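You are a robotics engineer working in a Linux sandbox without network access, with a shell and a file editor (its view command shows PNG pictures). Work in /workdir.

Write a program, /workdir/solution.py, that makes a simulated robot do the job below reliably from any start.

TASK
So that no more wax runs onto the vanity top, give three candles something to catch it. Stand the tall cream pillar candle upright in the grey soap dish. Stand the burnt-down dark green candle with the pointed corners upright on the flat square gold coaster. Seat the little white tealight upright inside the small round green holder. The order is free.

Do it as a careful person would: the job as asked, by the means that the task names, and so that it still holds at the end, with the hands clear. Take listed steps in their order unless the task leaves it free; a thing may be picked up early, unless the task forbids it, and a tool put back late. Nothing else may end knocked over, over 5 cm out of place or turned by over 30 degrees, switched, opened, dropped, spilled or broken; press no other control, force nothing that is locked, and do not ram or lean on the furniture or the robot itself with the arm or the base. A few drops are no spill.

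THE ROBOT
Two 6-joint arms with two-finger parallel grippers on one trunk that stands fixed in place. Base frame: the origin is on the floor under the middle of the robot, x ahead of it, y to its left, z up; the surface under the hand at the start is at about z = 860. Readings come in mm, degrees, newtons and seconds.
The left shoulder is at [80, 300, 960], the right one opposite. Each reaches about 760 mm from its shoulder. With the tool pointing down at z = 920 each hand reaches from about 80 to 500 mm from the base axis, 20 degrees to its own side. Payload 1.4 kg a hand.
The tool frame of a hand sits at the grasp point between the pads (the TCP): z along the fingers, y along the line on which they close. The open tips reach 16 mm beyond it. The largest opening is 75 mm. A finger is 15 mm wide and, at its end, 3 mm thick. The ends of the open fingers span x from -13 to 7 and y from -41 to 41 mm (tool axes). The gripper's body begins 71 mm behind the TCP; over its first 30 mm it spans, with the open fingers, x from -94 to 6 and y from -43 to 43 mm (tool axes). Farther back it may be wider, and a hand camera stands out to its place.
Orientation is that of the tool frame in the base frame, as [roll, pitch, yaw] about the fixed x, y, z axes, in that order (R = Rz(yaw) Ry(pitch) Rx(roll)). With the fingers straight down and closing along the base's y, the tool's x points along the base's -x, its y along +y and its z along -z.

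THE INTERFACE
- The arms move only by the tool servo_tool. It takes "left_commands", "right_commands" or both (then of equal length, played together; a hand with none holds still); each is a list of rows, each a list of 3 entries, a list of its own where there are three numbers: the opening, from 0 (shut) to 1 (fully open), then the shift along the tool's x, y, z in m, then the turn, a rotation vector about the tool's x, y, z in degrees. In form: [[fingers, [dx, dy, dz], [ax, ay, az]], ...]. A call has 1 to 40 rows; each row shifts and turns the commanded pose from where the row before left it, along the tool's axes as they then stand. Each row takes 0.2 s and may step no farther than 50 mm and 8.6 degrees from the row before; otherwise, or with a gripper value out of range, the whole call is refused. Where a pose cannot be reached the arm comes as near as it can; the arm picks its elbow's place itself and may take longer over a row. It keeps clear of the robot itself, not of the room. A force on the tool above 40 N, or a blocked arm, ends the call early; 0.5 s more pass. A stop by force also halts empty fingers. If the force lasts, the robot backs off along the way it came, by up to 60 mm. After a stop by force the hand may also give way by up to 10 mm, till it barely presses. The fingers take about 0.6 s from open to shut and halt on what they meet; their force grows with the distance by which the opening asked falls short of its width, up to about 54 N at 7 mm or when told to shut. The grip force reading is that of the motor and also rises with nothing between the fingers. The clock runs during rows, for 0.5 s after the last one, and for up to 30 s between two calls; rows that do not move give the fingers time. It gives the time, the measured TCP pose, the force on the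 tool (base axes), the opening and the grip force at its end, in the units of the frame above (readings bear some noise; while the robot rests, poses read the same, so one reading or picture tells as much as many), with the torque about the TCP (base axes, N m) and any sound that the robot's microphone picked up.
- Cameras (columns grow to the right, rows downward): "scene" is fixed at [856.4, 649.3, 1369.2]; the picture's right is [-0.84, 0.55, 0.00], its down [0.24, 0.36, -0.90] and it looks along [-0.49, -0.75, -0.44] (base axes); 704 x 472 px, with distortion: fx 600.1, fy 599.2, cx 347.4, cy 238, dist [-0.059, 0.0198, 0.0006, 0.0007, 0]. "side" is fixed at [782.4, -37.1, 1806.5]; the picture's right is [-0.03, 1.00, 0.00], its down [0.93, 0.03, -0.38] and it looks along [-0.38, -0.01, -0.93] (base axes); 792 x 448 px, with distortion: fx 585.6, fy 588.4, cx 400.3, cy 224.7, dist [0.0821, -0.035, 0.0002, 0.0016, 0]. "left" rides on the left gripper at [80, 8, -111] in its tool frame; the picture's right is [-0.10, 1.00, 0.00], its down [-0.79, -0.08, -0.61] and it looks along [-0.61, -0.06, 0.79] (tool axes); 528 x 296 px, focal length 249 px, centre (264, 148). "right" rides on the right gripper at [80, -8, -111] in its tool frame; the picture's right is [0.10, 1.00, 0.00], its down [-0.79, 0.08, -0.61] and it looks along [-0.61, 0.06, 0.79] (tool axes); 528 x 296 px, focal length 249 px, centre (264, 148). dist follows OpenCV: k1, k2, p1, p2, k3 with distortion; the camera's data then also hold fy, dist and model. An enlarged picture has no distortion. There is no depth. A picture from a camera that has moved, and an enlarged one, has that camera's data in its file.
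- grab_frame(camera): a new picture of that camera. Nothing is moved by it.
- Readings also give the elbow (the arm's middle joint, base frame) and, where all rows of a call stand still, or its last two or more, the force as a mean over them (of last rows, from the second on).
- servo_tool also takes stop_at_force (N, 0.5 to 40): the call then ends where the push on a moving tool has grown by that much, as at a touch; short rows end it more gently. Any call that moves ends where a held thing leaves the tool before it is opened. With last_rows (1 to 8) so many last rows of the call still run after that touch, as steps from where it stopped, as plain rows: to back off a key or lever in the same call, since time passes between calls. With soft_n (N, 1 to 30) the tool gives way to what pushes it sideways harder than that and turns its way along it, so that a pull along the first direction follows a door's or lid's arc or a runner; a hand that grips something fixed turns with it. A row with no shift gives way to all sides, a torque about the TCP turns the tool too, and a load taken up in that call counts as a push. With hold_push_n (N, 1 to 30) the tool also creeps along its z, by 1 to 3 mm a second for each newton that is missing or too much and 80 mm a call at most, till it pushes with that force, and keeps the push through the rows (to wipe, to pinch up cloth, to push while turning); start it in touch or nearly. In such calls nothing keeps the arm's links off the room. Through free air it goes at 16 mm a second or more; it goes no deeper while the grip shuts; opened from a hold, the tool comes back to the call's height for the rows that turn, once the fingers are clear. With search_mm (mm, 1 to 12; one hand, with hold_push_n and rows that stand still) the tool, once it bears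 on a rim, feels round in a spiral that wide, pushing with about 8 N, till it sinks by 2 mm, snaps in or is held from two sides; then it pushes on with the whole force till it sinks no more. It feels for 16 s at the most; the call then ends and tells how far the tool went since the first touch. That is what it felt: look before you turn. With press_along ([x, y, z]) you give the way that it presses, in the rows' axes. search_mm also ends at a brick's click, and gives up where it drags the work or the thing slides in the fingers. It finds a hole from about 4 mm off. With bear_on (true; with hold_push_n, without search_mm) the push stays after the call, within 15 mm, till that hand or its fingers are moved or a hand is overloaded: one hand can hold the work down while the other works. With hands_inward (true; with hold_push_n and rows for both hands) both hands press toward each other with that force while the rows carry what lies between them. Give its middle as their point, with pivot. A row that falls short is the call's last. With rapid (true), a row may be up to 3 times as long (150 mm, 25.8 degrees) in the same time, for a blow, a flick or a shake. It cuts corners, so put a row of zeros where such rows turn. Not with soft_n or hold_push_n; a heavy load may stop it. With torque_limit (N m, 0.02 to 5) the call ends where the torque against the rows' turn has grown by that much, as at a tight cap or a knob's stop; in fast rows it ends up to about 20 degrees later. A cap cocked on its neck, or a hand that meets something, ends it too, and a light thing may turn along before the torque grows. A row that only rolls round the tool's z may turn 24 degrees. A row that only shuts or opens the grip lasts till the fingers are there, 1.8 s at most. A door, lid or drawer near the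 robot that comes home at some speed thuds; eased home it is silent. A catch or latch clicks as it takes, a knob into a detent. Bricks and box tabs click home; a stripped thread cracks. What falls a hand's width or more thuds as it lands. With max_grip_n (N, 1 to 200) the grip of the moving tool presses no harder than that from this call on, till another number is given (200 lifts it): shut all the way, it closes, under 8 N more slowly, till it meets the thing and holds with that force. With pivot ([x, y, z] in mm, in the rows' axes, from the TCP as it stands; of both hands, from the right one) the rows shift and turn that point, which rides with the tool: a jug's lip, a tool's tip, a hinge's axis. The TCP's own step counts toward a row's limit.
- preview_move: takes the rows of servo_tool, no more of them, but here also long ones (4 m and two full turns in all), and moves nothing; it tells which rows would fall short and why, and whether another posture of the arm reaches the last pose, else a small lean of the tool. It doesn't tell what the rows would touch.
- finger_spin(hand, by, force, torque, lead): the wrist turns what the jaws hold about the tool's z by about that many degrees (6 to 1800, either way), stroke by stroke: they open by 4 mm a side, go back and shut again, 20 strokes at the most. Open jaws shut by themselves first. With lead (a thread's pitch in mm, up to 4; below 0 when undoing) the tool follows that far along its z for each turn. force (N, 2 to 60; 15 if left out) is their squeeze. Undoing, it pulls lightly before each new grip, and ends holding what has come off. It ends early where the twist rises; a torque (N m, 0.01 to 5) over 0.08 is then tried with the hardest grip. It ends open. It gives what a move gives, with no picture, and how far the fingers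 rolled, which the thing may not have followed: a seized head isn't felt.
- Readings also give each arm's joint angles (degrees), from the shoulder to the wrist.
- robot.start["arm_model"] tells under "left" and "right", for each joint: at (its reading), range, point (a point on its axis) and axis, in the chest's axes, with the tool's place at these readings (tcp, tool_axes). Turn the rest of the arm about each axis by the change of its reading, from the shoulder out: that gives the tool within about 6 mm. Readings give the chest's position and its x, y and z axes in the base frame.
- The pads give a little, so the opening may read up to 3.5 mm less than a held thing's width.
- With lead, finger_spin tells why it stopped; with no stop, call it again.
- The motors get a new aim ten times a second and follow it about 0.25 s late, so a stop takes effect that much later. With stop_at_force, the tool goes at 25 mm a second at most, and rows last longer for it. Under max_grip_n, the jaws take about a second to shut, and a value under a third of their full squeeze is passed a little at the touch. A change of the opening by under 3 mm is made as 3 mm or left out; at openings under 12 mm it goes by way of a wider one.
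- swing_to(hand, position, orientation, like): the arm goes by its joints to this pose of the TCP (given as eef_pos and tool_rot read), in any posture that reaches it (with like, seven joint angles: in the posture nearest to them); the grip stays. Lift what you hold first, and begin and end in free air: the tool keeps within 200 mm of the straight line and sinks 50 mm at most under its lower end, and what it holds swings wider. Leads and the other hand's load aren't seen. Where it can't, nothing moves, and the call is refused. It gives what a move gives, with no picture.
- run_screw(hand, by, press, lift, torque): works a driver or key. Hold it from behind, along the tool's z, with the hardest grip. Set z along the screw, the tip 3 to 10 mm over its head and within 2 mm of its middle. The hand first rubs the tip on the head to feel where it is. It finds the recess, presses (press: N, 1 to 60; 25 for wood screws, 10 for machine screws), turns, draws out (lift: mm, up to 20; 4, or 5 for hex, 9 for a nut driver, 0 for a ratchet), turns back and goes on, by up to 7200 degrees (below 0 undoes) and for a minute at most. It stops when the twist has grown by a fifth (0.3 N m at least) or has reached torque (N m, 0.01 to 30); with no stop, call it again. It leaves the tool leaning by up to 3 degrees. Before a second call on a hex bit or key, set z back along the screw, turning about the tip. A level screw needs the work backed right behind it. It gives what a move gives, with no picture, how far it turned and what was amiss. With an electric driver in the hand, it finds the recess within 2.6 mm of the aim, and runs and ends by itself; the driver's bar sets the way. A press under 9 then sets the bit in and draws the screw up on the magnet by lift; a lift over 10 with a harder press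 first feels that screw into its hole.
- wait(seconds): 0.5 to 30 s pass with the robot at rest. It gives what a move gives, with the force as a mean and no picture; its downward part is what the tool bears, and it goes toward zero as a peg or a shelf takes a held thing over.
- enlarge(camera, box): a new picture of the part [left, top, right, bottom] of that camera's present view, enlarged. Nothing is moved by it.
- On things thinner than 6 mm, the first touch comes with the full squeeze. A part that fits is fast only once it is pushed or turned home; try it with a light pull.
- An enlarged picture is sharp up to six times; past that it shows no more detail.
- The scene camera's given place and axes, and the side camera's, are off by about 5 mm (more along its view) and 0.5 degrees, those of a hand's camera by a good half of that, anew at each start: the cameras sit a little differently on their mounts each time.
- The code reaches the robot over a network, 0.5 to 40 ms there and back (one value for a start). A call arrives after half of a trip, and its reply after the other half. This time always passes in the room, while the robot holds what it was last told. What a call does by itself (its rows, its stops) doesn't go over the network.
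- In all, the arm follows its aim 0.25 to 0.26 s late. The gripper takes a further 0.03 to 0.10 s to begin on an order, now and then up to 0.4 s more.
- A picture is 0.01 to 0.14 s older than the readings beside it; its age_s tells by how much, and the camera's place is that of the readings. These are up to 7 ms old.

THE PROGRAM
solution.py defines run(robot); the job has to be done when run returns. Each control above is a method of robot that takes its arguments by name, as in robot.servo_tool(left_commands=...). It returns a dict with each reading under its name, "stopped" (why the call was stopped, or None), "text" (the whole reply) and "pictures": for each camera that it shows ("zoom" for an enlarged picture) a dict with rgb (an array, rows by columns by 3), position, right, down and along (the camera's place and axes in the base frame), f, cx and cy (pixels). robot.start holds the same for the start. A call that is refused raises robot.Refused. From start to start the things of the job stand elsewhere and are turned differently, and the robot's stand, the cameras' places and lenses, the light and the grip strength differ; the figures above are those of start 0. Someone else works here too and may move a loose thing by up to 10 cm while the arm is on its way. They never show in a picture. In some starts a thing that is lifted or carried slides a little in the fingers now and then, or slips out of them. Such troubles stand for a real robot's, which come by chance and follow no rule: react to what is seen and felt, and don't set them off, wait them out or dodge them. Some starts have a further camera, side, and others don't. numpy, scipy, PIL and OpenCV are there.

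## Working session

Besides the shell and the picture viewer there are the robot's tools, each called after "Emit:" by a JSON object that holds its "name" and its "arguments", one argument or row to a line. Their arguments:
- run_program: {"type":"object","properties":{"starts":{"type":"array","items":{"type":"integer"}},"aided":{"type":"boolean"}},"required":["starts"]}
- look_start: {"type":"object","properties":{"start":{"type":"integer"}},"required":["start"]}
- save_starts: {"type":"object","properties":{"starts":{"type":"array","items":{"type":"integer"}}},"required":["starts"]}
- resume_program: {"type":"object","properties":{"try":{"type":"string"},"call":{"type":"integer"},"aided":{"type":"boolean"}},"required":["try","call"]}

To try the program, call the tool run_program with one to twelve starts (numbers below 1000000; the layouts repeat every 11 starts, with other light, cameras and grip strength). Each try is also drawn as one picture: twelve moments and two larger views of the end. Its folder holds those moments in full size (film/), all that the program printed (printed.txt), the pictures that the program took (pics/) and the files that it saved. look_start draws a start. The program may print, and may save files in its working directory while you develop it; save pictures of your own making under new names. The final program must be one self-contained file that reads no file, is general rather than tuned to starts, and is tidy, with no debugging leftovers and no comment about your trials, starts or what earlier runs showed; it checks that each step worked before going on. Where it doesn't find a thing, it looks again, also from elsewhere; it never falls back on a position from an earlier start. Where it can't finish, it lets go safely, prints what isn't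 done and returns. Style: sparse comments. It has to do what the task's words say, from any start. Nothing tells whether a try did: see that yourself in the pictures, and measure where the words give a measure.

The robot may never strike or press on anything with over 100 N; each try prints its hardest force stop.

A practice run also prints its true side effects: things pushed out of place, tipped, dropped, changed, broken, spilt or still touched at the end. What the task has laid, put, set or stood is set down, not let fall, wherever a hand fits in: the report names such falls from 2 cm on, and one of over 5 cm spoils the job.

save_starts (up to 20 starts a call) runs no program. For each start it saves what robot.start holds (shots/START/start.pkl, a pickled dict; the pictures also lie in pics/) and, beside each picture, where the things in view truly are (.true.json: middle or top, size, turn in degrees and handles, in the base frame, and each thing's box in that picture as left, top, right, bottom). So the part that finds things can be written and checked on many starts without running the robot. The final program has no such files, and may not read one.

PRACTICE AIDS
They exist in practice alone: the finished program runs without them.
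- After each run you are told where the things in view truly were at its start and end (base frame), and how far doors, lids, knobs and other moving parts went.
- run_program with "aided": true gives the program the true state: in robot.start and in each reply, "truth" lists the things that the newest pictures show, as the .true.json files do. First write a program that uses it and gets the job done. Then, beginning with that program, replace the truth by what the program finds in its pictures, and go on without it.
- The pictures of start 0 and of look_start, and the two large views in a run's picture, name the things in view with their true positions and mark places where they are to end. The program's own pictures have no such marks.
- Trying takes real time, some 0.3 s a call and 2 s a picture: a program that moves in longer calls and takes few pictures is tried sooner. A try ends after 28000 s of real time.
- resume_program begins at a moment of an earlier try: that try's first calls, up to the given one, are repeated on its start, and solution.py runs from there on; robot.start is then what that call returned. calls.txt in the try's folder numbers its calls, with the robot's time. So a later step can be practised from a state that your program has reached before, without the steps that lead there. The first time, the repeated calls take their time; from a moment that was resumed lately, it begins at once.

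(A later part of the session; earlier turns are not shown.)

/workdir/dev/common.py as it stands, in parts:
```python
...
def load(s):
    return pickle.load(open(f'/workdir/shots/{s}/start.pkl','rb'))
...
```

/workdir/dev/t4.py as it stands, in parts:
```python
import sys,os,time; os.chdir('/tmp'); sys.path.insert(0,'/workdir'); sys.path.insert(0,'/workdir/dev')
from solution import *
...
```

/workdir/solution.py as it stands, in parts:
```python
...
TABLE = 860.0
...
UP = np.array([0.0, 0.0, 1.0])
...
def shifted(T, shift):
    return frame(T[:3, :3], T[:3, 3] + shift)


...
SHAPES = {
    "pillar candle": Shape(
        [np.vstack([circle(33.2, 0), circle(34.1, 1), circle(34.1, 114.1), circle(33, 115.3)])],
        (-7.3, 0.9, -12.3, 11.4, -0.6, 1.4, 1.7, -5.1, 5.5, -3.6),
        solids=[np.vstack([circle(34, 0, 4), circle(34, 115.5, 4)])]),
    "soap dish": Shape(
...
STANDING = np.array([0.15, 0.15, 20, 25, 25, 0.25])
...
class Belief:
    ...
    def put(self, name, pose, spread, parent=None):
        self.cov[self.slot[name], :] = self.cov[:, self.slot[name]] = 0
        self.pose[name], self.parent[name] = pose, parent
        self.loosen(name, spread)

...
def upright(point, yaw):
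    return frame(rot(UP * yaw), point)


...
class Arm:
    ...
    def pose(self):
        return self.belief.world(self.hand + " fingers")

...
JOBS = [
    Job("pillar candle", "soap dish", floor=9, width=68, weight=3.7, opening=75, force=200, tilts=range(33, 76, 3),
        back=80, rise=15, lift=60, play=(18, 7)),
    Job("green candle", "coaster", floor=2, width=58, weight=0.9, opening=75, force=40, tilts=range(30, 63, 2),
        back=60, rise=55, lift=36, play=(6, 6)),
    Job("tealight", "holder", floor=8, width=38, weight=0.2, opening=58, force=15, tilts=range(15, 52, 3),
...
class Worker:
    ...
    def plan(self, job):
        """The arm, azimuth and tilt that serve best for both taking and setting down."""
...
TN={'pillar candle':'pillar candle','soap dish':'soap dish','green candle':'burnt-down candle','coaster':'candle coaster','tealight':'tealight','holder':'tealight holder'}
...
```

```bash
cd /workdir; sed -n '421,900p' src/b_robot.py
```

```text
            return frame(R, spot + [-on_axis[0], -on_axis[1], 8.5 - lowest[2]])
        if job.candle == "green candle":
            # At the end of its reach the hand lies flatter and takes the near corners.
            flatter = max(0, tilt - 56)
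            return drawn_back(frame(R, spot), 5 + 3.5 * flatter, 26 + 2.5 * flatter)
        return frame(R, spot + UP * 75)

    @staticmethod
    def stand_off(job, pose, share=1.0):
        return drawn_back(pose, share * job.back, share * job.rise)

    def skew(self, job, yaw, name):
        """How far from square to the named thing this yaw is, where that matters."""
        return abs(wrap(yaw - self.yaw_of(name), 90)) if SHAPES[job.candle].period else 0

    def pose_cost(self, arm, job, pose, skip):
        """How awkward a grasp or release at this pose is, with its ways in and out."""
        way = [self.stand_off(job, pose, share) for share in (0, 0.3, 0.6, 1)]
        stretch = max(map(arm.stretch, way + [drawn_back(pose, 15, job.lift)]))
        if self.camera_height(pose) < 7 or stretch == np.inf:
            return np.inf
        room = min(self.clearance(arm, p, job.opening, skip) for p in way)
        twist = wrap(heading(pose[:3, 1]) - 90 - arm.azimuth_to(pose[:3, 3]))
        repeats = sum(other is arm and norm(step_between(pose, old)) < 14 for other, old in self.failed)
        cost = 1.5 * max(0, 25 - room) + 0.15 * abs(twist) + (max(0, stretch - 480) / 8) ** 2 + 25 * repeats
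        return cost if room > 4 else np.inf

    def best_pose(self, arm, job, tilt, spot, square_to, most_skew):
        """The cheapest grasp of a candle at this spot, as (cost, azimuth)."""
        options = [(np.inf, 0)]
        for azimuth in arm.azimuth_to(spot) + np.arange(-72, 73, 3):
            skew = self.skew(job, azimuth, square_to)
            if skew <= most_skew:
                pose = self.grasp_pose(job, azimuth, tilt, spot)
                options.append((self.pose_cost(arm, job, pose, (job.candle, square_to)) + 0.8 * skew, azimuth))
        return min(options)

    def seat(self, job):
        return self.place_of(job.catcher) + UP * job.floor

    def plan(self, job):
        """The arm, azimuth and tilt that serve best for both taking and setting down."""
        options = []
        for arm, tilt in itertools.product(self.arms, job.tilts):
            taking, azimuth = self.best_pose(arm, job, tilt, self.place_of(job.candle), job.candle, 12)
            if taking < np.inf:
                # A little less tilt should do as well, since the readings are not yet exact.
                putting = [self.best_pose(arm, job, t, self.seat(job), job.catcher, 30)[0] for t in (tilt, tilt - 3)]
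                cost = taking + putting[0] + 15 * (putting[1] == np.inf) + tilt + 2.5 * max(0, tilt - 56)
                options.append((cost, arm, azimuth, tilt))
        cost, *plan = min(options, key=lambda o: o[0], default=[np.inf])
        if cost == np.inf:
            raise Trouble(f"no hand has room and reach for the {job.candle}")
        return plan

    # ---- picking

    def approach(self, arm, job, azimuth, tilt):
        """Bring the open fingers round the candle, looking again at each stage."""
        planned = self.belief.world(job.candle)

        def grasp(by_hand):
            seen = self.eyes.look([job.candle], [arm.hand])
            # Only the hand's own camera tells where the fingers are relative to the candle.
            if not seen and self.eyes.look([job.candle]) and not by_hand:
                seen = True
            change = step_between(planned, self.belief.world(job.candle))
            if not seen or norm(change[3:5]) > 20 or self.skew(job, heading(planned[:3, 0]), job.candle) > 8:
                raise Trouble(f"the {arm.hand} hand doesn't see the {job.candle} where it was")
            return self.grasp_pose(job, azimuth, tilt, self.place_of(job.candle))

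        pose = self.grasp_pose(job, azimuth, tilt, planned[:3, 3])
        self.travel(arm, shifted(self.stand_off(job, pose), UP * 15))
        self.eyes.look(SHAPES, [*self.eyes.fixed, arm.hand])
        arm.set_gap(job.opening)
        for share in (1, 0.55, 0):
            pose = self.stand_off(job, grasp(share == 1), share)
            if self.clearance(arm, pose, job.opening, (job.candle,)) < 2:
                raise Trouble(f"something is in the way to the {job.candle}")
            arm.follow(pose, 8, 25)
            arm.settle(pose, 1.2, 3)
        pose = grasp(False)
        if not arm.settle(pose, 1.5, 2, 10) and norm(step_between(arm.pose(), pose)[3:]) > 7:
            raise Trouble(f"the {arm.hand} hand falls short of the {job.candle}")

    def grip_of(self, arm):
        return inverse(arm.pose()) @ self.belief.world(arm.load)

    def grip(self, arm, job):
        arm.set_gap(0, max_grip_n=job.force)
        if abs(arm.gap + 0.08 * arm.squeeze - job.width) > 8:
            raise Trouble(f"the fingers missed the {job.candle}")
        arm.load = job.candle
        # The squeeze centres the candle between the pads and squares it to them.
        held = self.grip_of(arm)
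        if SHAPES[job.candle].period:
            held = held @ upright(NONE[:3], wrap(heading(held[1, :3]), 90))
        held[1, 3] = 0
        self.belief.put(job.candle, self.belief.pose[arm.hand + " fingers"] @ held, GRIPPED, arm.hand)
        self.belief.shapes[job.candle] = SHAPES[job.candle].squeezed(held[1, :3], 0.8 * max(0, 1 - arm.gap / job.width))
        self.eyes.look([job.candle], [arm.hand])

    @staticmethod
    def holds(arm, job):
        return arm.gap > job.width - 22 and arm.squeeze > 3

    def watch(self, arm, job, cameras=None):
        """Check by feel and sight how the load sits in the fingers, and where its catcher is now."""
        if not self.holds(arm, job):
            raise Trouble(f"the {job.candle} slipped out")
        self.lost = {job.catcher} - self.eyes.look([job.catcher, job.candle], cameras)
        if cameras:
            self.lost -= self.eyes.look(self.lost)
        self.search([*self.eyes.fixed, *HANDS], False)

    def lift(self, arm, job):
        held, lifted = self.grip_of(arm), drawn_back(arm.pose(), 10, 24)
        arm.bear(job.weight)
        arm.follow(lifted, 5, 14)
        arm.settle(lifted, 4, 5)
        self.belief.loosen(arm.hand, job.weight * YIELD)
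        self.belief.loosen(job.candle, GRIPPED)
        self.watch(arm, job)
        if norm(self.grip_of(arm)[:3, 3] - held[:3, 3]) > SHAPES[job.candle].height / 6 + 3:
            raise Trouble(f"the {job.candle} slid in the fingers")

    # ---- placing

    def hand_for(self, arm, pose):
        """The hand's pose that gives its load this one."""
        return pose @ inverse(self.grip_of(arm))

    def release_yaw(self, arm, job):
        now, options = self.yaw_of(job.candle), []
        for yaw in now + np.arange(-120, 121, 2):
            cost = self.pose_cost(arm, job, self.hand_for(arm, upright(self.seat(job), yaw)), (job.catcher,))
            options.append((cost + 0.8 * self.skew(job, yaw, job.catcher) + 0.03 * abs(yaw - now), yaw))
        cost, yaw = min(options)
        if cost == np.inf:
            raise Trouble(f"the {job.catcher} is out of this grip's reach")
        return yaw

    def carry(self, arm, job, goal):
        """Take the candle to this pose, making up for any sliding; False if its catcher is moved meanwhile."""
        seat = self.seat(job)
        way = [pose @ self.grip_of(arm) for pose in [arm.pose(), *self.route(arm, self.hand_for(arm, goal), 13)]]
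        for a, b in zip(way, way[1:]):
            for pose in legs(a, b, 40):
                arm.move(self.hand_for(arm, pose), 12)
                self.watch(arm, job, [arm.hand])
                arm.settle(self.hand_for(arm, pose), 8, 6)
                if norm(self.seat(job) - seat) > 20:
                    return False
        return True

    def offset(self, job):
        """The candle's foot from its seat, in the catcher's axes."""
        return apply(inverse(self.belief.world(job.catcher)), self.place_of(job.candle)) - UP * job.floor

    def is_over(self, job, reach):
        return {job.candle, job.catcher} <= set(self.belief.pose) and norm(self.offset(job)[:2]) < reach

    def line_up(self, arm, job, yaw):
        """Centre the candle just over the catcher's rim; False if the catcher was moved."""
        over = UP * (SHAPES[job.catcher].height - job.floor + 8)
        tolerance = 0.8 if job.candle == "tealight" else 1.3
        for _ in range(5):
            self.watch(arm, job)
            self.require(job.catcher)
            x, y, z = self.offset(job) - over
            if np.hypot(x, y) > 25:
                return False
            if np.hypot(x, y) < tolerance and abs(z) < 4 and lean_of(self.belief.world(job.candle)) < 2:
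                break
            arm.settle(self.hand_for(arm, upright(self.seat(job) + over, yaw)), 0.6 * tolerance, 2.5)
        return True

    def lower(self, arm, pose):
        """Lower the load to this pose, or until it bears on something."""
        goal = self.hand_for(arm, pose)
        heights = [np.inf] * 3
        for _ in range(14):
            heights.append(arm.pose()[2, 3] - goal[2, 3])
            if heights[-1] < 1 or heights[-4] - heights[-1] < 1.5:
                break
            arm.move(shifted(goal, UP * max(-1, heights[-1] - 5)), 3)

    def place(self, arm, job):
        rim = SHAPES[job.catcher].height
        for _ in range(5):
            yaw = self.release_yaw(arm, job)
            above = upright(self.seat(job) + UP * (max(rim, 10) - job.floor + 15), yaw)
            if not (self.carry(arm, job, above) and self.line_up(arm, job, yaw)):
                continue
            depth = 0
            if job.candle == "tealight":
                tips = apply(arm.pose(), np.array([6.7, 0, 16]))[2] - self.place_of(job.candle)[2]
                depth = max(0, rim + 3.5 - tips - job.floor)
            self.lower(arm, upright(self.seat(job) + UP * depth, yaw))
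            self.belief.loosen(arm.hand, job.weight * YIELD)
            self.watch(arm, job)
            x, y, z = self.offset(job)
            if abs(x) < job.play[0] - 3 and abs(y) < job.play[1] - 3 and z < depth + 4:
                return self.let_go(arm, job)
            arm.bear(job.weight)
            arm.follow(shifted(arm.pose(), UP * (rim - job.floor + 15 - z)), 5, 14)
        raise Trouble(f"the {job.candle} won't go in")

    def let_go(self, arm, job):
        level = self.seat(job)[2] if self.is_over(job, max(job.play) + 3) else TABLE
        self.belief.put(job.candle, upright([*self.place_of(job.candle)[:2], level], self.yaw_of(job.candle)), SET_DOWN)
        self.belief.shapes[job.candle] = SHAPES[job.candle]
        arm.load = None
        arm.bear(0)

    def set_aside(self, arm, job, origin):
        """Stand the load on the nearest free spot on the way back to where it came from."""
        here = self.belief.world(job.candle)
        for share in np.linspace(0, 1, 21):
            spot = between(upright([*here[:2, 3], TABLE], self.yaw_of(job.candle)), origin, share)
            if self.pose_cost(arm, job, self.hand_for(arm, spot), ()) < 35:
                if not share or self.carry(arm, job, shifted(spot, UP * 20)):
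                    break
        else:
            spot = shifted(here, UP * (TABLE - apply(here, SHAPES[job.candle].points)[:, 2].min()))
        self.lower(arm, shifted(spot, -2 * UP))

    def withdraw(self, arm, job):
        if job.weight > 2:
            arm.move(arm.pose(), 4)
            self.belief.loosen(arm.hand, job.weight * YIELD)
        # Tips that dip into the holder would drag it along, so they open just a little, and rise if they are caught.
        gap = job.width + 6 if job.candle == "tealight" else job.opening
        for _ in range(3):
            arm.set_gap(gap)
            if arm.gap > gap - 3:
                break
            arm.set_gap(job.width - 3)
            arm.settle(shifted(arm.pose(), UP * 4), 2, 1.5)
        start = arm.pose()
        if job.candle != "pillar candle":
            start = shifted(start, UP * 12)
            arm.settle(start, 4, 4)
        if gap < job.opening:
            arm.set_gap(job.opening)
        arm.follow(self.stand_off(job, start), 10, 30)
        self.eyes.look([job.catcher, job.candle], [arm.hand])

    # ---- the whole

    def is_done(self, job):
        if self.lost & {job.candle, job.catcher}:
            return False
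        x, y, z = self.offset(job)
        return (abs(x) < job.play[0] and abs(y) < job.play[1] and abs(z) < 4
                and lean_of(self.belief.world(job.candle)) < 7)

    def tries(self, step, *arguments):
        try:
            step(*arguments)
            return True
        except self.troubles as trouble:
            print(f"Hitch: {trouble}")
            return False

    def attempt(self, job):
        """One try at a job; it always ends with the hand empty and parked."""
        self.require(job.catcher, job.candle)
        origin = upright([*self.place_of(job.candle)[:2], TABLE], self.yaw_of(job.candle))
        if 0.5 < norm(step_between(origin, self.belief.world(job.candle))) < 5:
            self.belief.put(job.candle, origin, STANDING)
            self.eyes.look([job.candle])
        arm, azimuth, tilt = self.plan(job)
        if self.tries(self.approach, arm, job, azimuth, tilt):
            all(self.tries(step, arm, job) for step in (self.grip, self.lift, self.place))
        else:
            self.failed.append((arm, self.grasp_pose(job, azimuth, tilt, origin[:3, 3])))
        if arm.load and self.holds(arm, job):
            self.tries(self.set_aside, arm, job, origin)
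        if arm.load:
            self.let_go(arm, job)
        for _ in range(3):
            if self.tries(self.withdraw, arm, job) and self.tries(arm.set_gap, 75) and self.tries(self.park, arm):
                break
        self.eyes.look([job.catcher, job.candle])

    def work(self):
        self.prepare()
        self.survey()
        for job in [job for job in JOBS for _ in range(2)] * 3:
            if not self.is_done(job) and self.tries(self.attempt, job):
                self.survey()


def run(robot):
    worker = Worker(robot)
    worker.tries(worker.work)
    for job in JOBS:
        print(("Done" if worker.is_done(job) else "NOT done") + f": the {job.candle} onto the {job.catcher}")
```

```bash
cd /workdir; cat src/z_dbg.py; cat dev/mk.sh; cat dev/mc.py; cat /tmp/m1.txt; ls; ls tries 2>/dev/null | tail -30
```

```text
# ======== development only
import pickle, time, traceback
np.set_printoptions(precision=1, suppress=True, linewidth=200)
TN={'pillar candle':'pillar candle','soap dish':'soap dish','green candle':'burnt-down candle','coaster':'candle coaster','tealight':'tealight','holder':'tealight holder'}
DBG={'log':[],'obs':[],'tiles':[],'truth':{},'out':open('trace.txt','w'),'n':0,'clock':0}
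NOSIDE=lambda s:int(round(abs(s['pictures']['scene']['position'][0])*10))%2==0
def dprint(*a): print(*a,file=DBG['out'],flush=True)
def overlay(rgb,px,m,tol,text='',size=200):
    c=(px.max(0)+px.min(0))/2;r=(px.max(0)-px.min(0)).max()*.66+3;k=size/2/r
    A=np.array([[k,0,size/2-c[0]*k+(k-1)/2],[0,k,size/2-c[1]*k+(k-1)/2]])
    im=cv2.warpAffine(np.ascontiguousarray(rgb),A,(size,size),flags=cv2.INTER_LINEAR)
    if m is not None:
      res=((m.targets-px)*m.normals).sum(1)
      for u,t,w,e in zip(px,m.targets,m.weights,res):
        f=lambda p:tuple(np.round(((p-c)*k+size/2-.5)*16).astype(int))
        g=abs(e)<tol and w>.5*m.weights.max()
        cv2.circle(im,f(u),14,(0,255,255) if g else (255,0,0),-1,cv2.LINE_AA,4)
    for i,l in enumerate(text.split('\n')):
        cv2.putText(im,l,(3,12+13*i),0,.4,(0,0,0),3);cv2.putText(im,l,(3,12+13*i),0,.4,(255,255,255),1)
    return im
class Rec:
    def __init__(s,robot):
        s.r=robot;s.start=robot.start
        if NOSIDE(robot.start): s.start={**s.start,'pictures':{c:p for c,p in s.start['pictures'].items() if c!='side'}};print('side camera dropped')
        s.Refused=robot.Refused;DBG['log'].append(('start',{},robot.start));s.tr(robot.start)
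    def tr(s,r):
        for t in r.get('truth') or []:
            if 'centre' in t: DBG['truth'][t['name']]=t
        DBG['clock']=r.get('clock',DBG['clock'])
    def __getattr__(s,k):
        def f(**kw):
            r=getattr(s.r,k)(**kw);DBG['log'].append((k,kw,{**r,'pictures':{c:{a:b for a,b in p.items() if a!='rgb'} for c,p in r.get('pictures',{}).items()}}));DBG['n']+=1;s.tr(r)
            if k=='servo_tool' and (r['stopped'] or 'short' in r['text'] or 'reach' in r['text'] or 'sound' in r['text']):
                dprint('   TEXT',[l for l in r['text'].split('\n') if not l.startswith(('left_','right_','chest','clock'))])
            return r
        return f
def _wrap(cls,name,after=None,before=None):
    old=getattr(cls,name)
    def new(self,*a,**k):
        if before: before(self,*a,**k)
        r=old(self,*a,**k)
        if after: after(self,r,*a,**k)
        return r
    setattr(cls,name,new)
def _tile(b,name,view,m,text):
    sh=b.shapes[name]
    if m is None:
        px=view.pixels(apply(inverse(b.eye(view.camera))@b.world(name),sh.points)).clip(-200,900);tol=0
    else:
        px=view.pixels(apply(b.seen_from(view.camera,m.names,m.step),m.points));tol=np.hypot(1.3*sh.slack*m.scale,.6)
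    DBG['tiles'].append(overlay(view.rgb.clip(0,255).astype(np.uint8),px,m,tol,'t%d c%d %s\n%s'%(len(DBG['tiles']),DBG['n'],view.camera,text)))
def _bm(self,m,name,view,*a):
    DBG['m']=m;DBG['moved']=None;DBG['was']=self.belief.world(name)
    _tile(self.belief,name,view,m,name[:6]+(' q%.2f c%.2f'%(m.quality,m.cover) if m else ' none'))
_wrap(Eyes,'best_match',_bm)
def _ex(self,r,view,m): DBG['moved']=r[0] and ('HANDOFF' if r[0] in HANDS else 'MOVED')
_wrap(Belief,'explain',_ex)
def _ab(self,r,view,m,*a):
    if m.names[0] not in SHAPES:
        dprint('   fingers',m.names[0],'q%.2f'%m.quality,step_between(np.eye(4),self.pose[m.names[0]]))
_wrap(Belief,'absorb',_ab,lambda self,view,m,*a:m.names[0] in SHAPES or _tile(self,m.names[0],view,m,'q%.2f'%m.quality))
def _snap(self,name,view,*a):
    b=self.belief;DBG['snap']=dict(n=DBG['n'],name=name,cam=view.camera,args=a,t=len(DBG['tiles']),cov=b.cov.copy(),slot=b.slot,pose=dict(b.pose),parent=dict(b.parent),reading=dict(b.reading),mount=dict(b.mount),
      shapes={k:(s.parts,s.colour,s.period,s.slack,s.solids) for k,s in b.shapes.items() if s is not SHAPES.get(k)},truth=dict(DBG['truth']))
def _loc(self,ok,name,view,*a):
    if not ok or DBG['m'].quality<.75 or DBG['moved']: DBG.setdefault('snaps',[]).append({**DBG['snap'],'ok':ok,'q':DBG['m'] and DBG['m'].quality})
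    m=DBG['m'];b=self.belief;W=b.world(name);t=DBG['truth'].get(TN[name]);e=''
    if t and 'foot_top_z' in t:
        mid=apply(W,np.array([0,0,t['size'][2]/2]));e='err %s tilt %s'%(mid-t['centre'],t['tilt'])
    if ok: DBG['obs'].append(dict(n=DBG['n'],name=name,cam=view.camera,rel=b.seen_from(view.camera,[name],np.zeros(6)),W=W,held=b.parent[name],q=m.quality,cover=m.cover,truth=t,good=apply(np.eye(4),m.points)))
    dprint('   t%d c%d see %-6s %-5s'%(len(DBG['tiles'])-1,DBG['n'],name[:6],view.camera),'q%.2f c%.2f k%.1f'%(m.quality,m.cover,m.colour) if m else 'none','ok' if ok else 'FAIL',DBG['moved'] or '',W[:3,3],'yaw%.0f lean%.1f'%(heading(W[:3,0]),lean_of(W)),'d%.1f'%norm(W[:3,3]-DBG['was'][:3,3]),e,
           ('H %s'%step_between(np.eye(4),b.pose[view.camera])) if view.camera in HANDS and ok else '')
_wrap(Eyes,'locate',_loc,_snap)
def _send(self,r,rows,*a,**k):
    rep=DBG['log'][-1][2];rd=self.belief.reading[self.hand]
    dprint('  c%d %.0fs mv %s n%d at'%(DBG['n'],DBG['clock'],self.hand[0],len(rows)),self.pose()[:3,3],'miss',step_between(DBG.get('goal',self.pose()),self.pose()),'sag',self.sag[1:4],'gap',self.gap,rep[self.hand+'_finger_force'],'F',rep[self.hand+'_contact_force'])
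_wrap(Arm,'send',_send)
_wrap(Arm,'move',None,lambda self,pose,pace:DBG.update(goal=pose))
for _n in [k for k in ('prepare','survey','attempt','approach','grip','lift','carry','line_up','lower','let_go','withdraw','park','stand_up','set_aside') if hasattr(Worker,k)]:
    _wrap(Worker,_n,None,lambda self,*a,_n=_n,**k:dprint('#',_n,*[getattr(x,'candle',getattr(x,'hand',x[:3,3] if isinstance(x,np.ndarray) else x)) for x in a]))
_wrap(Worker,'plan',lambda self,r,job:dprint('# plan',*[getattr(x,'hand',x) for x in r]))
_wrap(Worker,'is_done',lambda self,r,job:dprint('# done?',job.candle,r,*((self.offset(job),'lean %.1f'%lean_of(self.belief.world(job.candle))) if job.candle in self.belief.pose and job.catcher in self.belief.pose else ())))
_wrap(Worker,'prepare',None,lambda self:DBG.update(w=self))
_wrap(Eyes,'search',lambda self,r,name,view,e:dprint('   search',name,view.camera,r))
_ti=Trouble.__init__
def _tinit(self,*a): _ti(self,*a);dprint('# TROUBLE',*a)
Trouble.__init__=_tinit
_run=run
def run(robot):
    t0=time.process_time()
    try: _run(Rec(robot))
    except Exception: traceback.print_exc();dprint(traceback.format_exc())
    print('calls',DBG['n'],'pics',sum(l[0] in('grab_frame','enlarge') for l in DBG['log']),'clock',DBG['clock'],'cpu %.0f'%(time.process_time()-t0))
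    DBG['log'][0]=('start',{},{**robot.start,'pictures':{c:{a:b for a,b in p.items() if a!='rgb'} for c,p in robot.start['pictures'].items()}});pickle.dump(DBG['log'],open('log.pkl','wb'))
    if 'w' in DBG:
        for h in HANDS: dprint('joints',h,step_between(np.eye(4),DBG['w'].belief.pose[h+' joints']))
    pickle.dump(DBG['obs'],open('obs.pkl','wb'));pickle.dump(DBG.get('snaps',[]),open('snaps.pkl','wb'))
    pickle.dump([cv2.imencode('.jpg',t,[1,92])[1] for t in DBG['tiles']],open('tiles.pkl','wb'))
cd /workdir/src
if [ "$1" = final ]; then cat a_vision.py b_robot.py > ../solution.py; else cat a_vision.py b_robot.py z_dbg.py > ../solution.py; fi
python -m py_compile ../solution.py && wc -l ../solution.py
# planning under random moves
from snap import *
import collections
rng=np.random.default_rng(int(sys.argv[1]));LAY=[]
for k in range(33,44):
    st=pickle.load(open('/workdir/runs/014_start%d/log.pkl'%k,'rb'))[0][2]
    for c,p in st['pictures'].items(): p['rgb']=np.zeros((20,20,3),np.uint8)
    T={t['name']:t for t in st['truth'] if 'centre' in t}
    LAY.append((st,{n:(np.array(T[TN[n]]['centre'][:2]),T[TN[n]].get('yaw',0)+90*(n=='green candle')) for n in SHAPES}))
stat=collections.Counter()
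for it in range(int(sys.argv[2])):
    k=it%11;st,P=LAY[k];P=dict(P)
    class R: start=st;Refused=KeyError
    w=Worker(R);b=w.belief
    n=list(SHAPES)[rng.integers(6)];first=[i for i,j in enumerate(JOBS) if n in j[:2]][0]
    for j in JOBS[:first]: P[j.candle]=P[j.catcher]
    while True:
        a=rng.uniform(0,7);p=P[n][0]+rng.uniform(55,100)*np.array([np.cos(a),np.sin(a)])
        if p[0]>300 and all(norm(p-P[o][0])>.9*(SHAPES[n].radius+SHAPES[o].radius)+5 for o in P if o!=n): break
    P[n]=(p,P[n][1]+rng.uniform(-8,8))
    for m in P: b.put(m,upright([*P[m][0],TABLE],P[m][1]),STANDING)
    todo=JOBS[first:];log=[]
    for j in todo*2:
        if j in todo:
            try: arm,az,t=w.plan(j);log.append((arm.hand[0],t));b.pose[j.candle]=shifted(b.pose[j.catcher],UP*j.floor);todo=[x for x in todo if x is not j]
            except Trouble: pass
    stat[n,bool(todo)]+=1
    if it%22==21: print(it+1,"done",flush=True)
    if todo: print('layout',k,'moved',n,p.round(),'stuck',[j.candle for j in todo],{m:int(norm(P[m][0]-p)) for m in P if m!=n and norm(P[m][0]-p)<130},flush=True)
print(stat)
22 done
44 done
66 done
88 done
110 done
__pycache__
dev
pics
runs
shots
solution.py
src
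src_v1
src_v2
src_v3
start0
```

```bash
cd /workdir; pkill -f mc.py; bash dev/mk.sh; cat >> solution.py <<'EOF'
JOBS[0]=JOBS[0]._replace(tilts=[72]); JOBS[1]=JOBS[1]._replace(tilts=[62])
EOF
cd dev; cat > /tmp/lay.py <<'EOF'
import sys; sys.path.insert(0,'/workdir/dev')
from snap import *
JOBS[0]=JOBS[0]._replace(tilts=[72]); JOBS[1]=JOBS[1]._replace(tilts=[62])
for k in range(33,44):
    st=pickle.load(open('/workdir/runs/014_start%d/log.pkl'%k,'rb'))[0][2]
    for c,p in st['pictures'].items(): p['rgb']=np.zeros((20,20,3),np.uint8)
    T={t['name']:t for t in st['truth'] if 'centre' in t}
    P={n:(np.array(T[TN[n]]['centre'][:2]),T[TN[n]].get('yaw',0)+90*(n=='green candle')) for n in SHAPES}
    class R: start=st;Refused=KeyError
    w=Worker(R);b=w.belief
    for m in P: b.put(m,upright([*P[m][0],TABLE],P[m][1]),STANDING)
    out=[]
    for j in JOBS:
        try: arm,az,t=w.plan(j);out.append((arm.hand[0],int(az),t));b.pose[j.candle]=shifted(b.pose[j.catcher],UP*j.floor)
        except Trouble: out.append(None)
    print(k%11,out,{n[:4]:P[n][0].round().tolist() for n in P})
EOF
python /tmp/lay.py
```

```text
1303 ../solution.py
0 [('r', 28, 72), ('r', 0, 62), ('r', 1, 24)] {'pill': [652.0, 69.0], 'soap': [525.0, 165.0], 'gree': [650.0, -132.0], 'coas': [590.0, -270.0], 'teal': [470.0, -287.0], 'hold': [552.0, -81.0]}
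1 [('l', -22, 72), ('r', 0, 62), ('l', -39, 30)] {'pill': [586.0, 113.0], 'soap': [543.0, 306.0], 'gree': [600.0, -32.0], 'coas': [540.0, -170.0], 'teal': [500.0, -69.0], 'hold': [493.0, 98.0]}
2 [('l', -21, 72), ('r', -2, 62), ('l', -39, 24)] {'pill': [617.0, 147.0], 'soap': [480.0, 365.0], 'gree': [600.0, 18.0], 'coas': [540.0, -120.0], 'teal': [476.0, -37.0], 'hold': [462.0, 138.0]}
3 [('l', 1, 72), ('l', -78, 62), ('l', -37, 15)] {'pill': [617.0, 230.0], 'soap': [412.0, 340.0], 'gree': [600.0, 18.0], 'coas': [540.0, -120.0], 'teal': [433.0, 9.0], 'hold': [410.0, 114.0]}
4 [('l', 25, 72), ('r', 3, 62), ('r', 23, 27)] {'pill': [683.0, 252.0], 'soap': [555.0, 312.0], 'gree': [650.0, -32.0], 'coas': [590.0, -170.0], 'teal': [498.0, -106.0], 'hold': [512.0, 16.0]}
5 [('l', -14, 72), ('r', 0, 62), ('l', -30, 15)] {'pill': [625.0, 158.0], 'soap': [434.0, 319.0], 'gree': [600.0, -32.0], 'coas': [540.0, -170.0], 'teal': [457.0, 69.0], 'hold': [378.0, 89.0]}
6 [('r', 52, 72), ('r', 2, 62), ('r', 17, 15)] {'pill': [589.0, 153.0], 'soap': [458.0, 224.0], 'gree': [600.0, -32.0], 'coas': [540.0, -170.0], 'teal': [413.0, -188.0], 'hold': [403.0, 22.0]}
7 [('l', -53, 72), ('r', 0, 62), ('r', 12, 30)] {'pill': [652.0, 143.0], 'soap': [457.0, 234.0], 'gree': [650.0, -82.0], 'coas': [590.0, -220.0], 'teal': [500.0, -175.0], 'hold': [481.0, 77.0]}
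8 [('l', -11, 72), ('l', -86, 62), ('l', -36, 15)] {'pill': [552.0, 197.0], 'soap': [473.0, 333.0], 'gree': [550.0, 18.0], 'coas': [490.0, -120.0], 'teal': [326.0, 106.0], 'hold': [392.0, -17.0]}
9 [('l', -6, 72), ('l', 4, 62), ('r', 20, 33)] {'pill': [635.0, 230.0], 'soap': [605.0, 390.0], 'gree': [650.0, 18.0], 'coas': [590.0, -120.0], 'teal': [454.0, -150.0], 'hold': [494.0, 91.0]}
10 [('l', 3, 72), ('r', 9, 62), ('l', -37, 15)] {'pill': [575.0, 198.0], 'soap': [464.0, 305.0], 'gree': [600.0, 18.0], 'coas': [540.0, -120.0], 'teal': [398.0, 36.0], 'hold': [490.0, 107.0]}
```

Emit:
{"name": "run_program", "arguments": {
  "starts": [55,59,64,56],
  "aided": true
}}

```text
start 55: the program ran to its end; ended at 645 s after 450 calls; force stops 0; side effects: none; picture: runs/017_start55/film.png
truly, at the start (base frame, mm): pillar candle middle [652.0, 69.0, 919.0], turned 171.0 degrees; soap dish middle [525.0, 165.0, 872.0], turned 53.0 degrees; burnt-down candle middle [650.0, -132.0, 892.0], turned -90.0 degrees; candle coaster middle [590.0, -270.0, 861.0], turned -90.0 degrees; tealight middle [470.0, -287.0, 868.0], turned 102.0 degrees; tealight holder top [552.0, -81.0, 868.0], turned 137.0 degrees; lighter safety slide middle [490.0, -534.0, 882.0], slid to 0.0 (shut 0.0, open 10.0); tealight holder middle [552.0, -81.0, 873.0], turned 137.0 degrees; candle lighter middle [490.0, -604.0, 870.0], turned -90.0 degrees; face cloth middle [518.0, 548.0, 863.0], its own corners [[425.0, 645.0, 863.0], [419.0, 461.0, 864.0], [605.0, 454.0, 863.0], [610.0, 638.0, 863.0]], 100% lying open; plastic scraper middle [570.0, -535.0, 867.0], turned -90.0 degrees; lighter button middle [490.0, -584.0, 884.0], slid to -0.0 (shut 0.0, open 5.0); small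 dish middle [705.0, -395.0, 875.0], turned -90.0 degrees; corner cabinet drawer middle [700.0, -555.0, 737.0], slid to 0.0 (shut 0.0, open 615.0); candle snuffer middle [763.0, 90.0, 877.0], turned 88.0 degrees; sponge middle [830.0, 250.0, 876.0]
truly, at the end (base frame, mm): pillar candle middle [523.0, 164.0, 929.0], turned -174.0 degrees; soap dish middle [525.0, 165.0, 872.0], turned 53.0 degrees; burnt-down candle middle [549.0, -170.0, 892.0], turned -93.0 degrees; candle coaster middle [590.0, -270.0, 861.0], turned -90.0 degrees; tealight middle [550.0, -82.0, 876.0], turned 117.0 degrees; tealight holder top [552.0, -81.0, 868.0], turned 137.0 degrees; lighter safety slide middle [490.0, -534.0, 882.0], slid to 0.0 (shut 0.0, open 10.0); candle lighter middle [490.0, -604.0, 870.0], turned -90.0 degrees; lighter button middle [490.0, -584.0, 884.0], slid to -0.0 (shut 0.0, open 5.0); face cloth middle [518.0, 548.0, 863.0], its own corners [[425.0, 645.0, 863.0], [419.0, 461.0, 864.0], [605.0, 454.0, 863.0], [610.0, 638.0, 863.0]], 100% lying open; plastic scraper middle [570.0, -535.0, 867.0], turned -90.0 degrees; tealight holder middle [552.0, -81.0, 873.0], turned 137.0 degrees
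truly, parts that move: lighter safety slide slides from 0 (shut) to 10 (open) mm: 0 at the start, 0 to 0 on the way, 0 at the end; lighter button slides from 0 (shut) to 5 (open) mm: -0 at the start, -0 to -0 on the way, -0 at the end; corner cabinet drawer slides from 0 (shut) to 615 (open) mm: 0 at the start, 0 to 0 on the way, 0 at the end; top vanity drawer slides from 0 (shut) to 615 (open) mm: 0 at the start, 0 to 0 on the way, 0 at the end; second vanity drawer slides from 0 (shut) to 615 (open) mm: 0 at the start, 0 to 0 on the way, 0 at the end; candle warmer switch slides from 0 (shut) to 17 (open) mm: 0 at the start, 0 to 0 on the way, 0 at the end; spray bottle trigger turns from 0 (shut) to 20 (open) degrees: -0 at the start, -0 to -0 on the way, -0 at the end; soap pump slides from 0 (shut) to 9 (open) mm: -0 at the start, -0 to -0 on the way, -0 at the end
Hitch: the right hand doesn't see the green candle where it was
Hitch: the coaster is out of this grip's reach
Hitch: the coaster is out of this grip's reach
Hitch: the coaster is out of this grip's reach
Hitch: the coaster is out of this grip's reach
Hitch: the coaster is out of this grip's reach
Done: the pillar candle onto the soap dish
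NOT done: the green candle onto the coaster
Done: the tealight onto the holder
calls 450 pics 196 clock 637.2 cpu 256

start 59: the program ran to its end; ended at 318 s after 256 calls; force stops 0; side effects: none; picture: runs/017_start59/film.png
truly, at the start (base frame, mm): pillar candle middle [683.0, 252.0, 919.0], turned 4.0 degrees; soap dish middle [555.0, 312.0, 872.0], turned -101.0 degrees; burnt-down candle middle [650.0, -32.0, 892.0], turned -90.0 degrees; candle coaster middle [590.0, -170.0, 861.0], turned -90.0 degrees; tealight middle [498.0, -106.0, 868.0], turned -24.0 degrees; tealight holder top [512.0, 16.0, 868.0], turned 90.0 degrees; lighter safety slide middle [490.0, -434.0, 882.0], slid to 0.0 (shut 0.0, open 10.0); candle lighter middle [490.0, -504.0, 870.0], turned -90.0 degrees; lighter button middle [490.0, -484.0, 884.0], slid to -0.0 (shut 0.0, open 5.0); plastic scraper middle [570.0, -435.0, 867.0], turned -90.0 degrees; tealight holder middle [512.0, 16.0, 873.0], turned 90.0 degrees; small dish middle [705.0, -295.0, 875.0], turned -90.0 degrees; face cloth middle [518.0, 648.0, 863.0], its own corners [[425.0, 745.0, 863.0], [419.0, 561.0, 864.0], [605.0, 554.0, 863.0], [610.0, 738.0, 863.0]], 100% lying open; corner cabinet drawer middle [700.0, -455.0, 737.0], slid to 0.0 (shut 0.0, open 615.0); candle snuffer middle [763.0, 190.0, 877.0], turned 88.0 degrees; top vanity drawer middle [701.0, 80.0, 742.0], slid to 0.0 (shut 0.0, open 615.0)
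truly, at the end (base frame, mm): pillar candle middle [556.0, 311.0, 929.0], turned -19.0 degrees; soap dish middle [555.0, 312.0, 872.0], turned -100.0 degrees; burnt-down candle middle [592.0, -172.0, 894.0], turned -89.0 degrees; candle coaster middle [590.0, -170.0, 861.0], turned -90.0 degrees; tealight middle [511.0, 15.0, 876.0], turned -13.0 degrees; tealight holder top [512.0, 16.0, 868.0], turned 90.0 degrees; candle lighter middle [490.0, -504.0, 870.0], turned -90.0 degrees; lighter button middle [490.0, -484.0, 884.0], slid to -0.0 (shut 0.0, open 5.0); plastic scraper middle [570.0, -435.0, 867.0], turned -90.0 degrees; tealight holder middle [512.0, 16.0, 873.0], turned 90.0 degrees; vanity light switch middle [200.0, -735.0, 1175.0], turned to 25.0 degrees (shut -25.0, open 25.0); face cloth middle [518.0, 648.0, 863.0], its own corners [[425.0, 745.0, 863.0], [419.0, 561.0, 864.0], [605.0, 554.0, 863.0], [610.0, 738.0, 863.0]], 100% lying open
truly, parts that move: lighter safety slide slides from 0 (shut) to 10 (open) mm: 0 at the start, 0 to 0 on the way, 0 at the end; lighter button slides from 0 (shut) to 5 (open) mm: -0 at the start, -0 to -0 on the way, -0 at the end; corner cabinet drawer slides from 0 (shut) to 615 (open) mm: 0 at the start, 0 to 0 on the way, 0 at the end; top vanity drawer slides from 0 (shut) to 615 (open) mm: 0 at the start, 0 to 0 on the way, 0 at the end; cool shot button slides from 0 (shut) to 4 (open) mm: -0 at the start, -0 to -0 on the way, -0 at the end; vanity light switch turns from -25 (shut) to 25 (open) degrees: 25 at the start, 25 to 25 on the way, 25 at the end; spray bottle trigger turns from 0 (shut) to 20 (open) degrees: -0 at the start, -0 to -0 on the way, -0 at the end; soap pump slides from 0 (shut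) to 9 (open) mm: -0 at the start, -0 to -0 on the way, -0 at the end
Done: the pillar candle onto the soap dish
Done: the green candle onto the coaster
Done: the tealight onto the holder
calls 256 pics 129 clock 315.5 cpu 119

start 64: the program ran to its end; ended at 629 s after 467 calls; force stops 0; side effects: none; picture: runs/017_start64/film.png
truly, at the start (base frame, mm): pillar candle middle [635.0, 230.0, 919.0], turned -42.0 degrees; soap dish middle [605.0, 390.0, 872.0], turned 50.0 degrees; burnt-down candle middle [650.0, 18.0, 892.0], turned -90.0 degrees; candle coaster middle [590.0, -120.0, 861.0], turned -90.0 degrees; tealight middle [454.0, -150.0, 868.0], turned 84.0 degrees; tealight holder top [494.0, 91.0, 868.0], turned 134.0 degrees; candle lighter middle [490.0, -454.0, 870.0], turned -90.0 degrees; lighter button middle [490.0, -434.0, 884.0], slid to -0.0 (shut 0.0, open 5.0); plastic scraper middle [570.0, -385.0, 867.0], turned -90.0 degrees; tealight holder middle [494.0, 91.0, 873.0], turned 134.0 degrees; small dish middle [705.0, -245.0, 875.0], turned -90.0 degrees; corner cabinet drawer middle [700.0, -405.0, 737.0], slid to 0.0 (shut 0.0, open 615.0); candle snuffer middle [763.0, 240.0, 877.0], turned 88.0 degrees; top vanity drawer middle [701.0, 130.0, 742.0], slid to 0.0 (shut 0.0, open 615.0); hair dryer middle [766.0, -489.0, 883.0], turned -90.0 degrees; cool shot button middle [751.0, -508.0, 887.0], slid to -0.0 (shut 0.0, open 4.0)
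truly, at the end (base frame, mm): pillar candle middle [604.0, 391.0, 929.0], turned -27.0 degrees; soap dish middle [605.0, 390.0, 872.0], turned 50.0 degrees; burnt-down candle middle [581.0, -56.0, 892.0], turned -84.0 degrees; candle coaster middle [590.0, -120.0, 861.0], turned -90.0 degrees; tealight middle [494.0, 89.0, 876.0], turned 112.0 degrees; tealight holder top [494.0, 91.0, 868.0], turned 134.0 degrees; lighter safety slide middle [490.0, -384.0, 882.0], slid to 0.0 (shut 0.0, open 10.0); lighter button middle [490.0, -434.0, 884.0], slid to -0.0 (shut 0.0, open 5.0); candle lighter middle [490.0, -454.0, 870.0], turned -90.0 degrees; plastic scraper middle [570.0, -385.0, 867.0], turned -90.0 degrees; tealight holder middle [494.0, 91.0, 873.0], turned 134.0 degrees; vanity light switch middle [200.0, -685.0, 1175.0], turned to 25.0 degrees (shut -25.0, open 25.0)
truly, parts that move: lighter button slides from 0 (shut) to 5 (open) mm: -0 at the start, -0 to -0 on the way, -0 at the end; corner cabinet drawer slides from 0 (shut) to 615 (open) mm: 0 at the start, 0 to 0 on the way, 0 at the end; top vanity drawer slides from 0 (shut) to 615 (open) mm: 0 at the start, 0 to 0 on the way, 0 at the end; cool shot button slides from 0 (shut) to 4 (open) mm: -0 at the start, -0 to -0 on the way, -0 at the end; hair dryer switch slides from 0 (shut) to 28 (open) mm: 0 at the start, 0 to 0 on the way, 0 at the end; vanity light switch turns from -25 (shut) to 25 (open) degrees: 25 at the start, 25 to 25 on the way, 25 at the end; lighter safety slide slides from 0 (shut) to 10 (open) mm: 0 at the start, 0 to 0 on the way, 0 at the end; spray bottle trigger turns from 0 (shut) to 20 (open) degrees: -0 at the start, -0 to -0 on the way, -0 at the end
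side camera dropped
Hitch: the coaster is out of this grip's reach
Hitch: the coaster is out of this grip's reach
Hitch: the coaster is out of this grip's reach
Hitch: the coaster is out of this grip's reach
Hitch: the coaster is out of this grip's reach
Hitch: the coaster is out of this grip's reach
Done: the pillar candle onto the soap dish
NOT done: the green candle onto the coaster
Done: the tealight onto the holder
calls 467 pics 168 clock 628.1 cpu 161

start 56: the program ran to its end; ended at 598 s after 403 calls; force stops 0; side effects: none; picture: runs/017_start56/film.png
truly, at the start (base frame, mm): pillar candle middle [586.0, 113.0, 919.0], turned -100.0 degrees; soap dish middle [543.0, 306.0, 872.0], turned 87.0 degrees; burnt-down candle middle [600.0, -32.0, 892.0], turned -90.0 degrees; candle coaster middle [540.0, -170.0, 861.0], turned -90.0 degrees; tealight middle [500.0, -69.0, 868.0], turned 107.0 degrees; tealight holder top [493.0, 98.0, 868.0], turned -11.0 degrees; lighter safety slide middle [440.0, -434.0, 882.0], slid to 0.0 (shut 0.0, open 10.0); candle lighter middle [440.0, -504.0, 870.0], turned -90.0 degrees; plastic scraper middle [520.0, -435.0, 867.0], turned -90.0 degrees; tealight holder middle [493.0, 98.0, 873.0], turned -11.0 degrees; small dish middle [655.0, -295.0, 875.0], turned -90.0 degrees; candle snuffer middle [713.0, 190.0, 877.0], turned 88.0 degrees; face cloth middle [468.0, 648.0, 863.0], its own corners [[375.0, 745.0, 863.0], [369.0, 561.0, 864.0], [555.0, 554.0, 863.0], [560.0, 738.0, 863.0]], 100% lying open; top vanity drawer middle [651.0, 80.0, 742.0], slid to 0.0 (shut 0.0, open 615.0); hair dryer middle [716.0, -539.0, 883.0], turned -90.0 degrees; sponge middle [780.0, 350.0, 876.0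]
truly, at the end (base frame, mm): pillar candle middle [544.0, 308.0, 929.0], turned -78.0 degrees; soap dish middle [543.0, 306.0, 872.0], turned 87.0 degrees; burnt-down candle middle [547.0, -45.0, 892.0], turned -89.0 degrees; candle coaster middle [540.0, -170.0, 861.0], turned -90.0 degrees; tealight middle [492.0, 99.0, 876.0], turned 121.0 degrees; tealight holder top [493.0, 98.0, 868.0], turned -10.0 degrees; candle lighter middle [440.0, -504.0, 870.0], turned -90.0 degrees; plastic scraper middle [520.0, -435.0, 867.0], turned -90.0 degrees; tealight holder middle [493.0, 98.0, 873.0], turned -10.0 degrees; small dish middle [655.0, -295.0, 875.0], turned -90.0 degrees; face cloth middle [468.0, 648.0, 863.0], its own corners [[375.0, 745.0, 863.0], [369.0, 561.0, 864.0], [555.0, 554.0, 863.0], [560.0, 738.0, 863.0]], 100% lying open
truly, parts that move: lighter safety slide slides from 0 (shut) to 10 (open) mm: 0 at the start, 0 to 0 on the way, 0 at the end; top vanity drawer slides from 0 (shut) to 615 (open) mm: 0 at the start, 0 to 0 on the way, 0 at the end; corner cabinet drawer slides from 0 (shut) to 615 (open) mm: 0 at the start, 0 to 0 on the way, 0 at the end; second vanity drawer slides from 0 (shut) to 615 (open) mm: 0 at the start, 0 to 0 on the way, 0 at the end; candle warmer switch slides from 0 (shut) to 17 (open) mm: 0 at the start, 0 to 0 on the way, 0 at the end; spray bottle trigger turns from 0 (shut) to 20 (open) degrees: -0 at the start, -0 to -0 on the way, -0 at the end; toothbrush button slides from 0 (shut) to 2 (open) mm: -0 at the start, -0 to -0 on the way, -0 at the end; soap pump slides from 0 (shut) to 9 (open) mm: -0 at the start, -0 to -0 on the way, -0 at the end
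side camera dropped
Hitch: the coaster is out of this grip's reach
Hitch: the coaster is out of this grip's reach
Hitch: the coaster is out of this grip's reach
Hitch: the coaster is out of this grip's reach
Hitch: the coaster is out of this grip's reach
Hitch: the coaster is out of this grip's reach
Done: the pillar candle onto the soap dish
NOT done: the green candle onto the coaster
Done: the tealight onto the holder
calls 403 pics 161 clock 592.0 cpu 196
```

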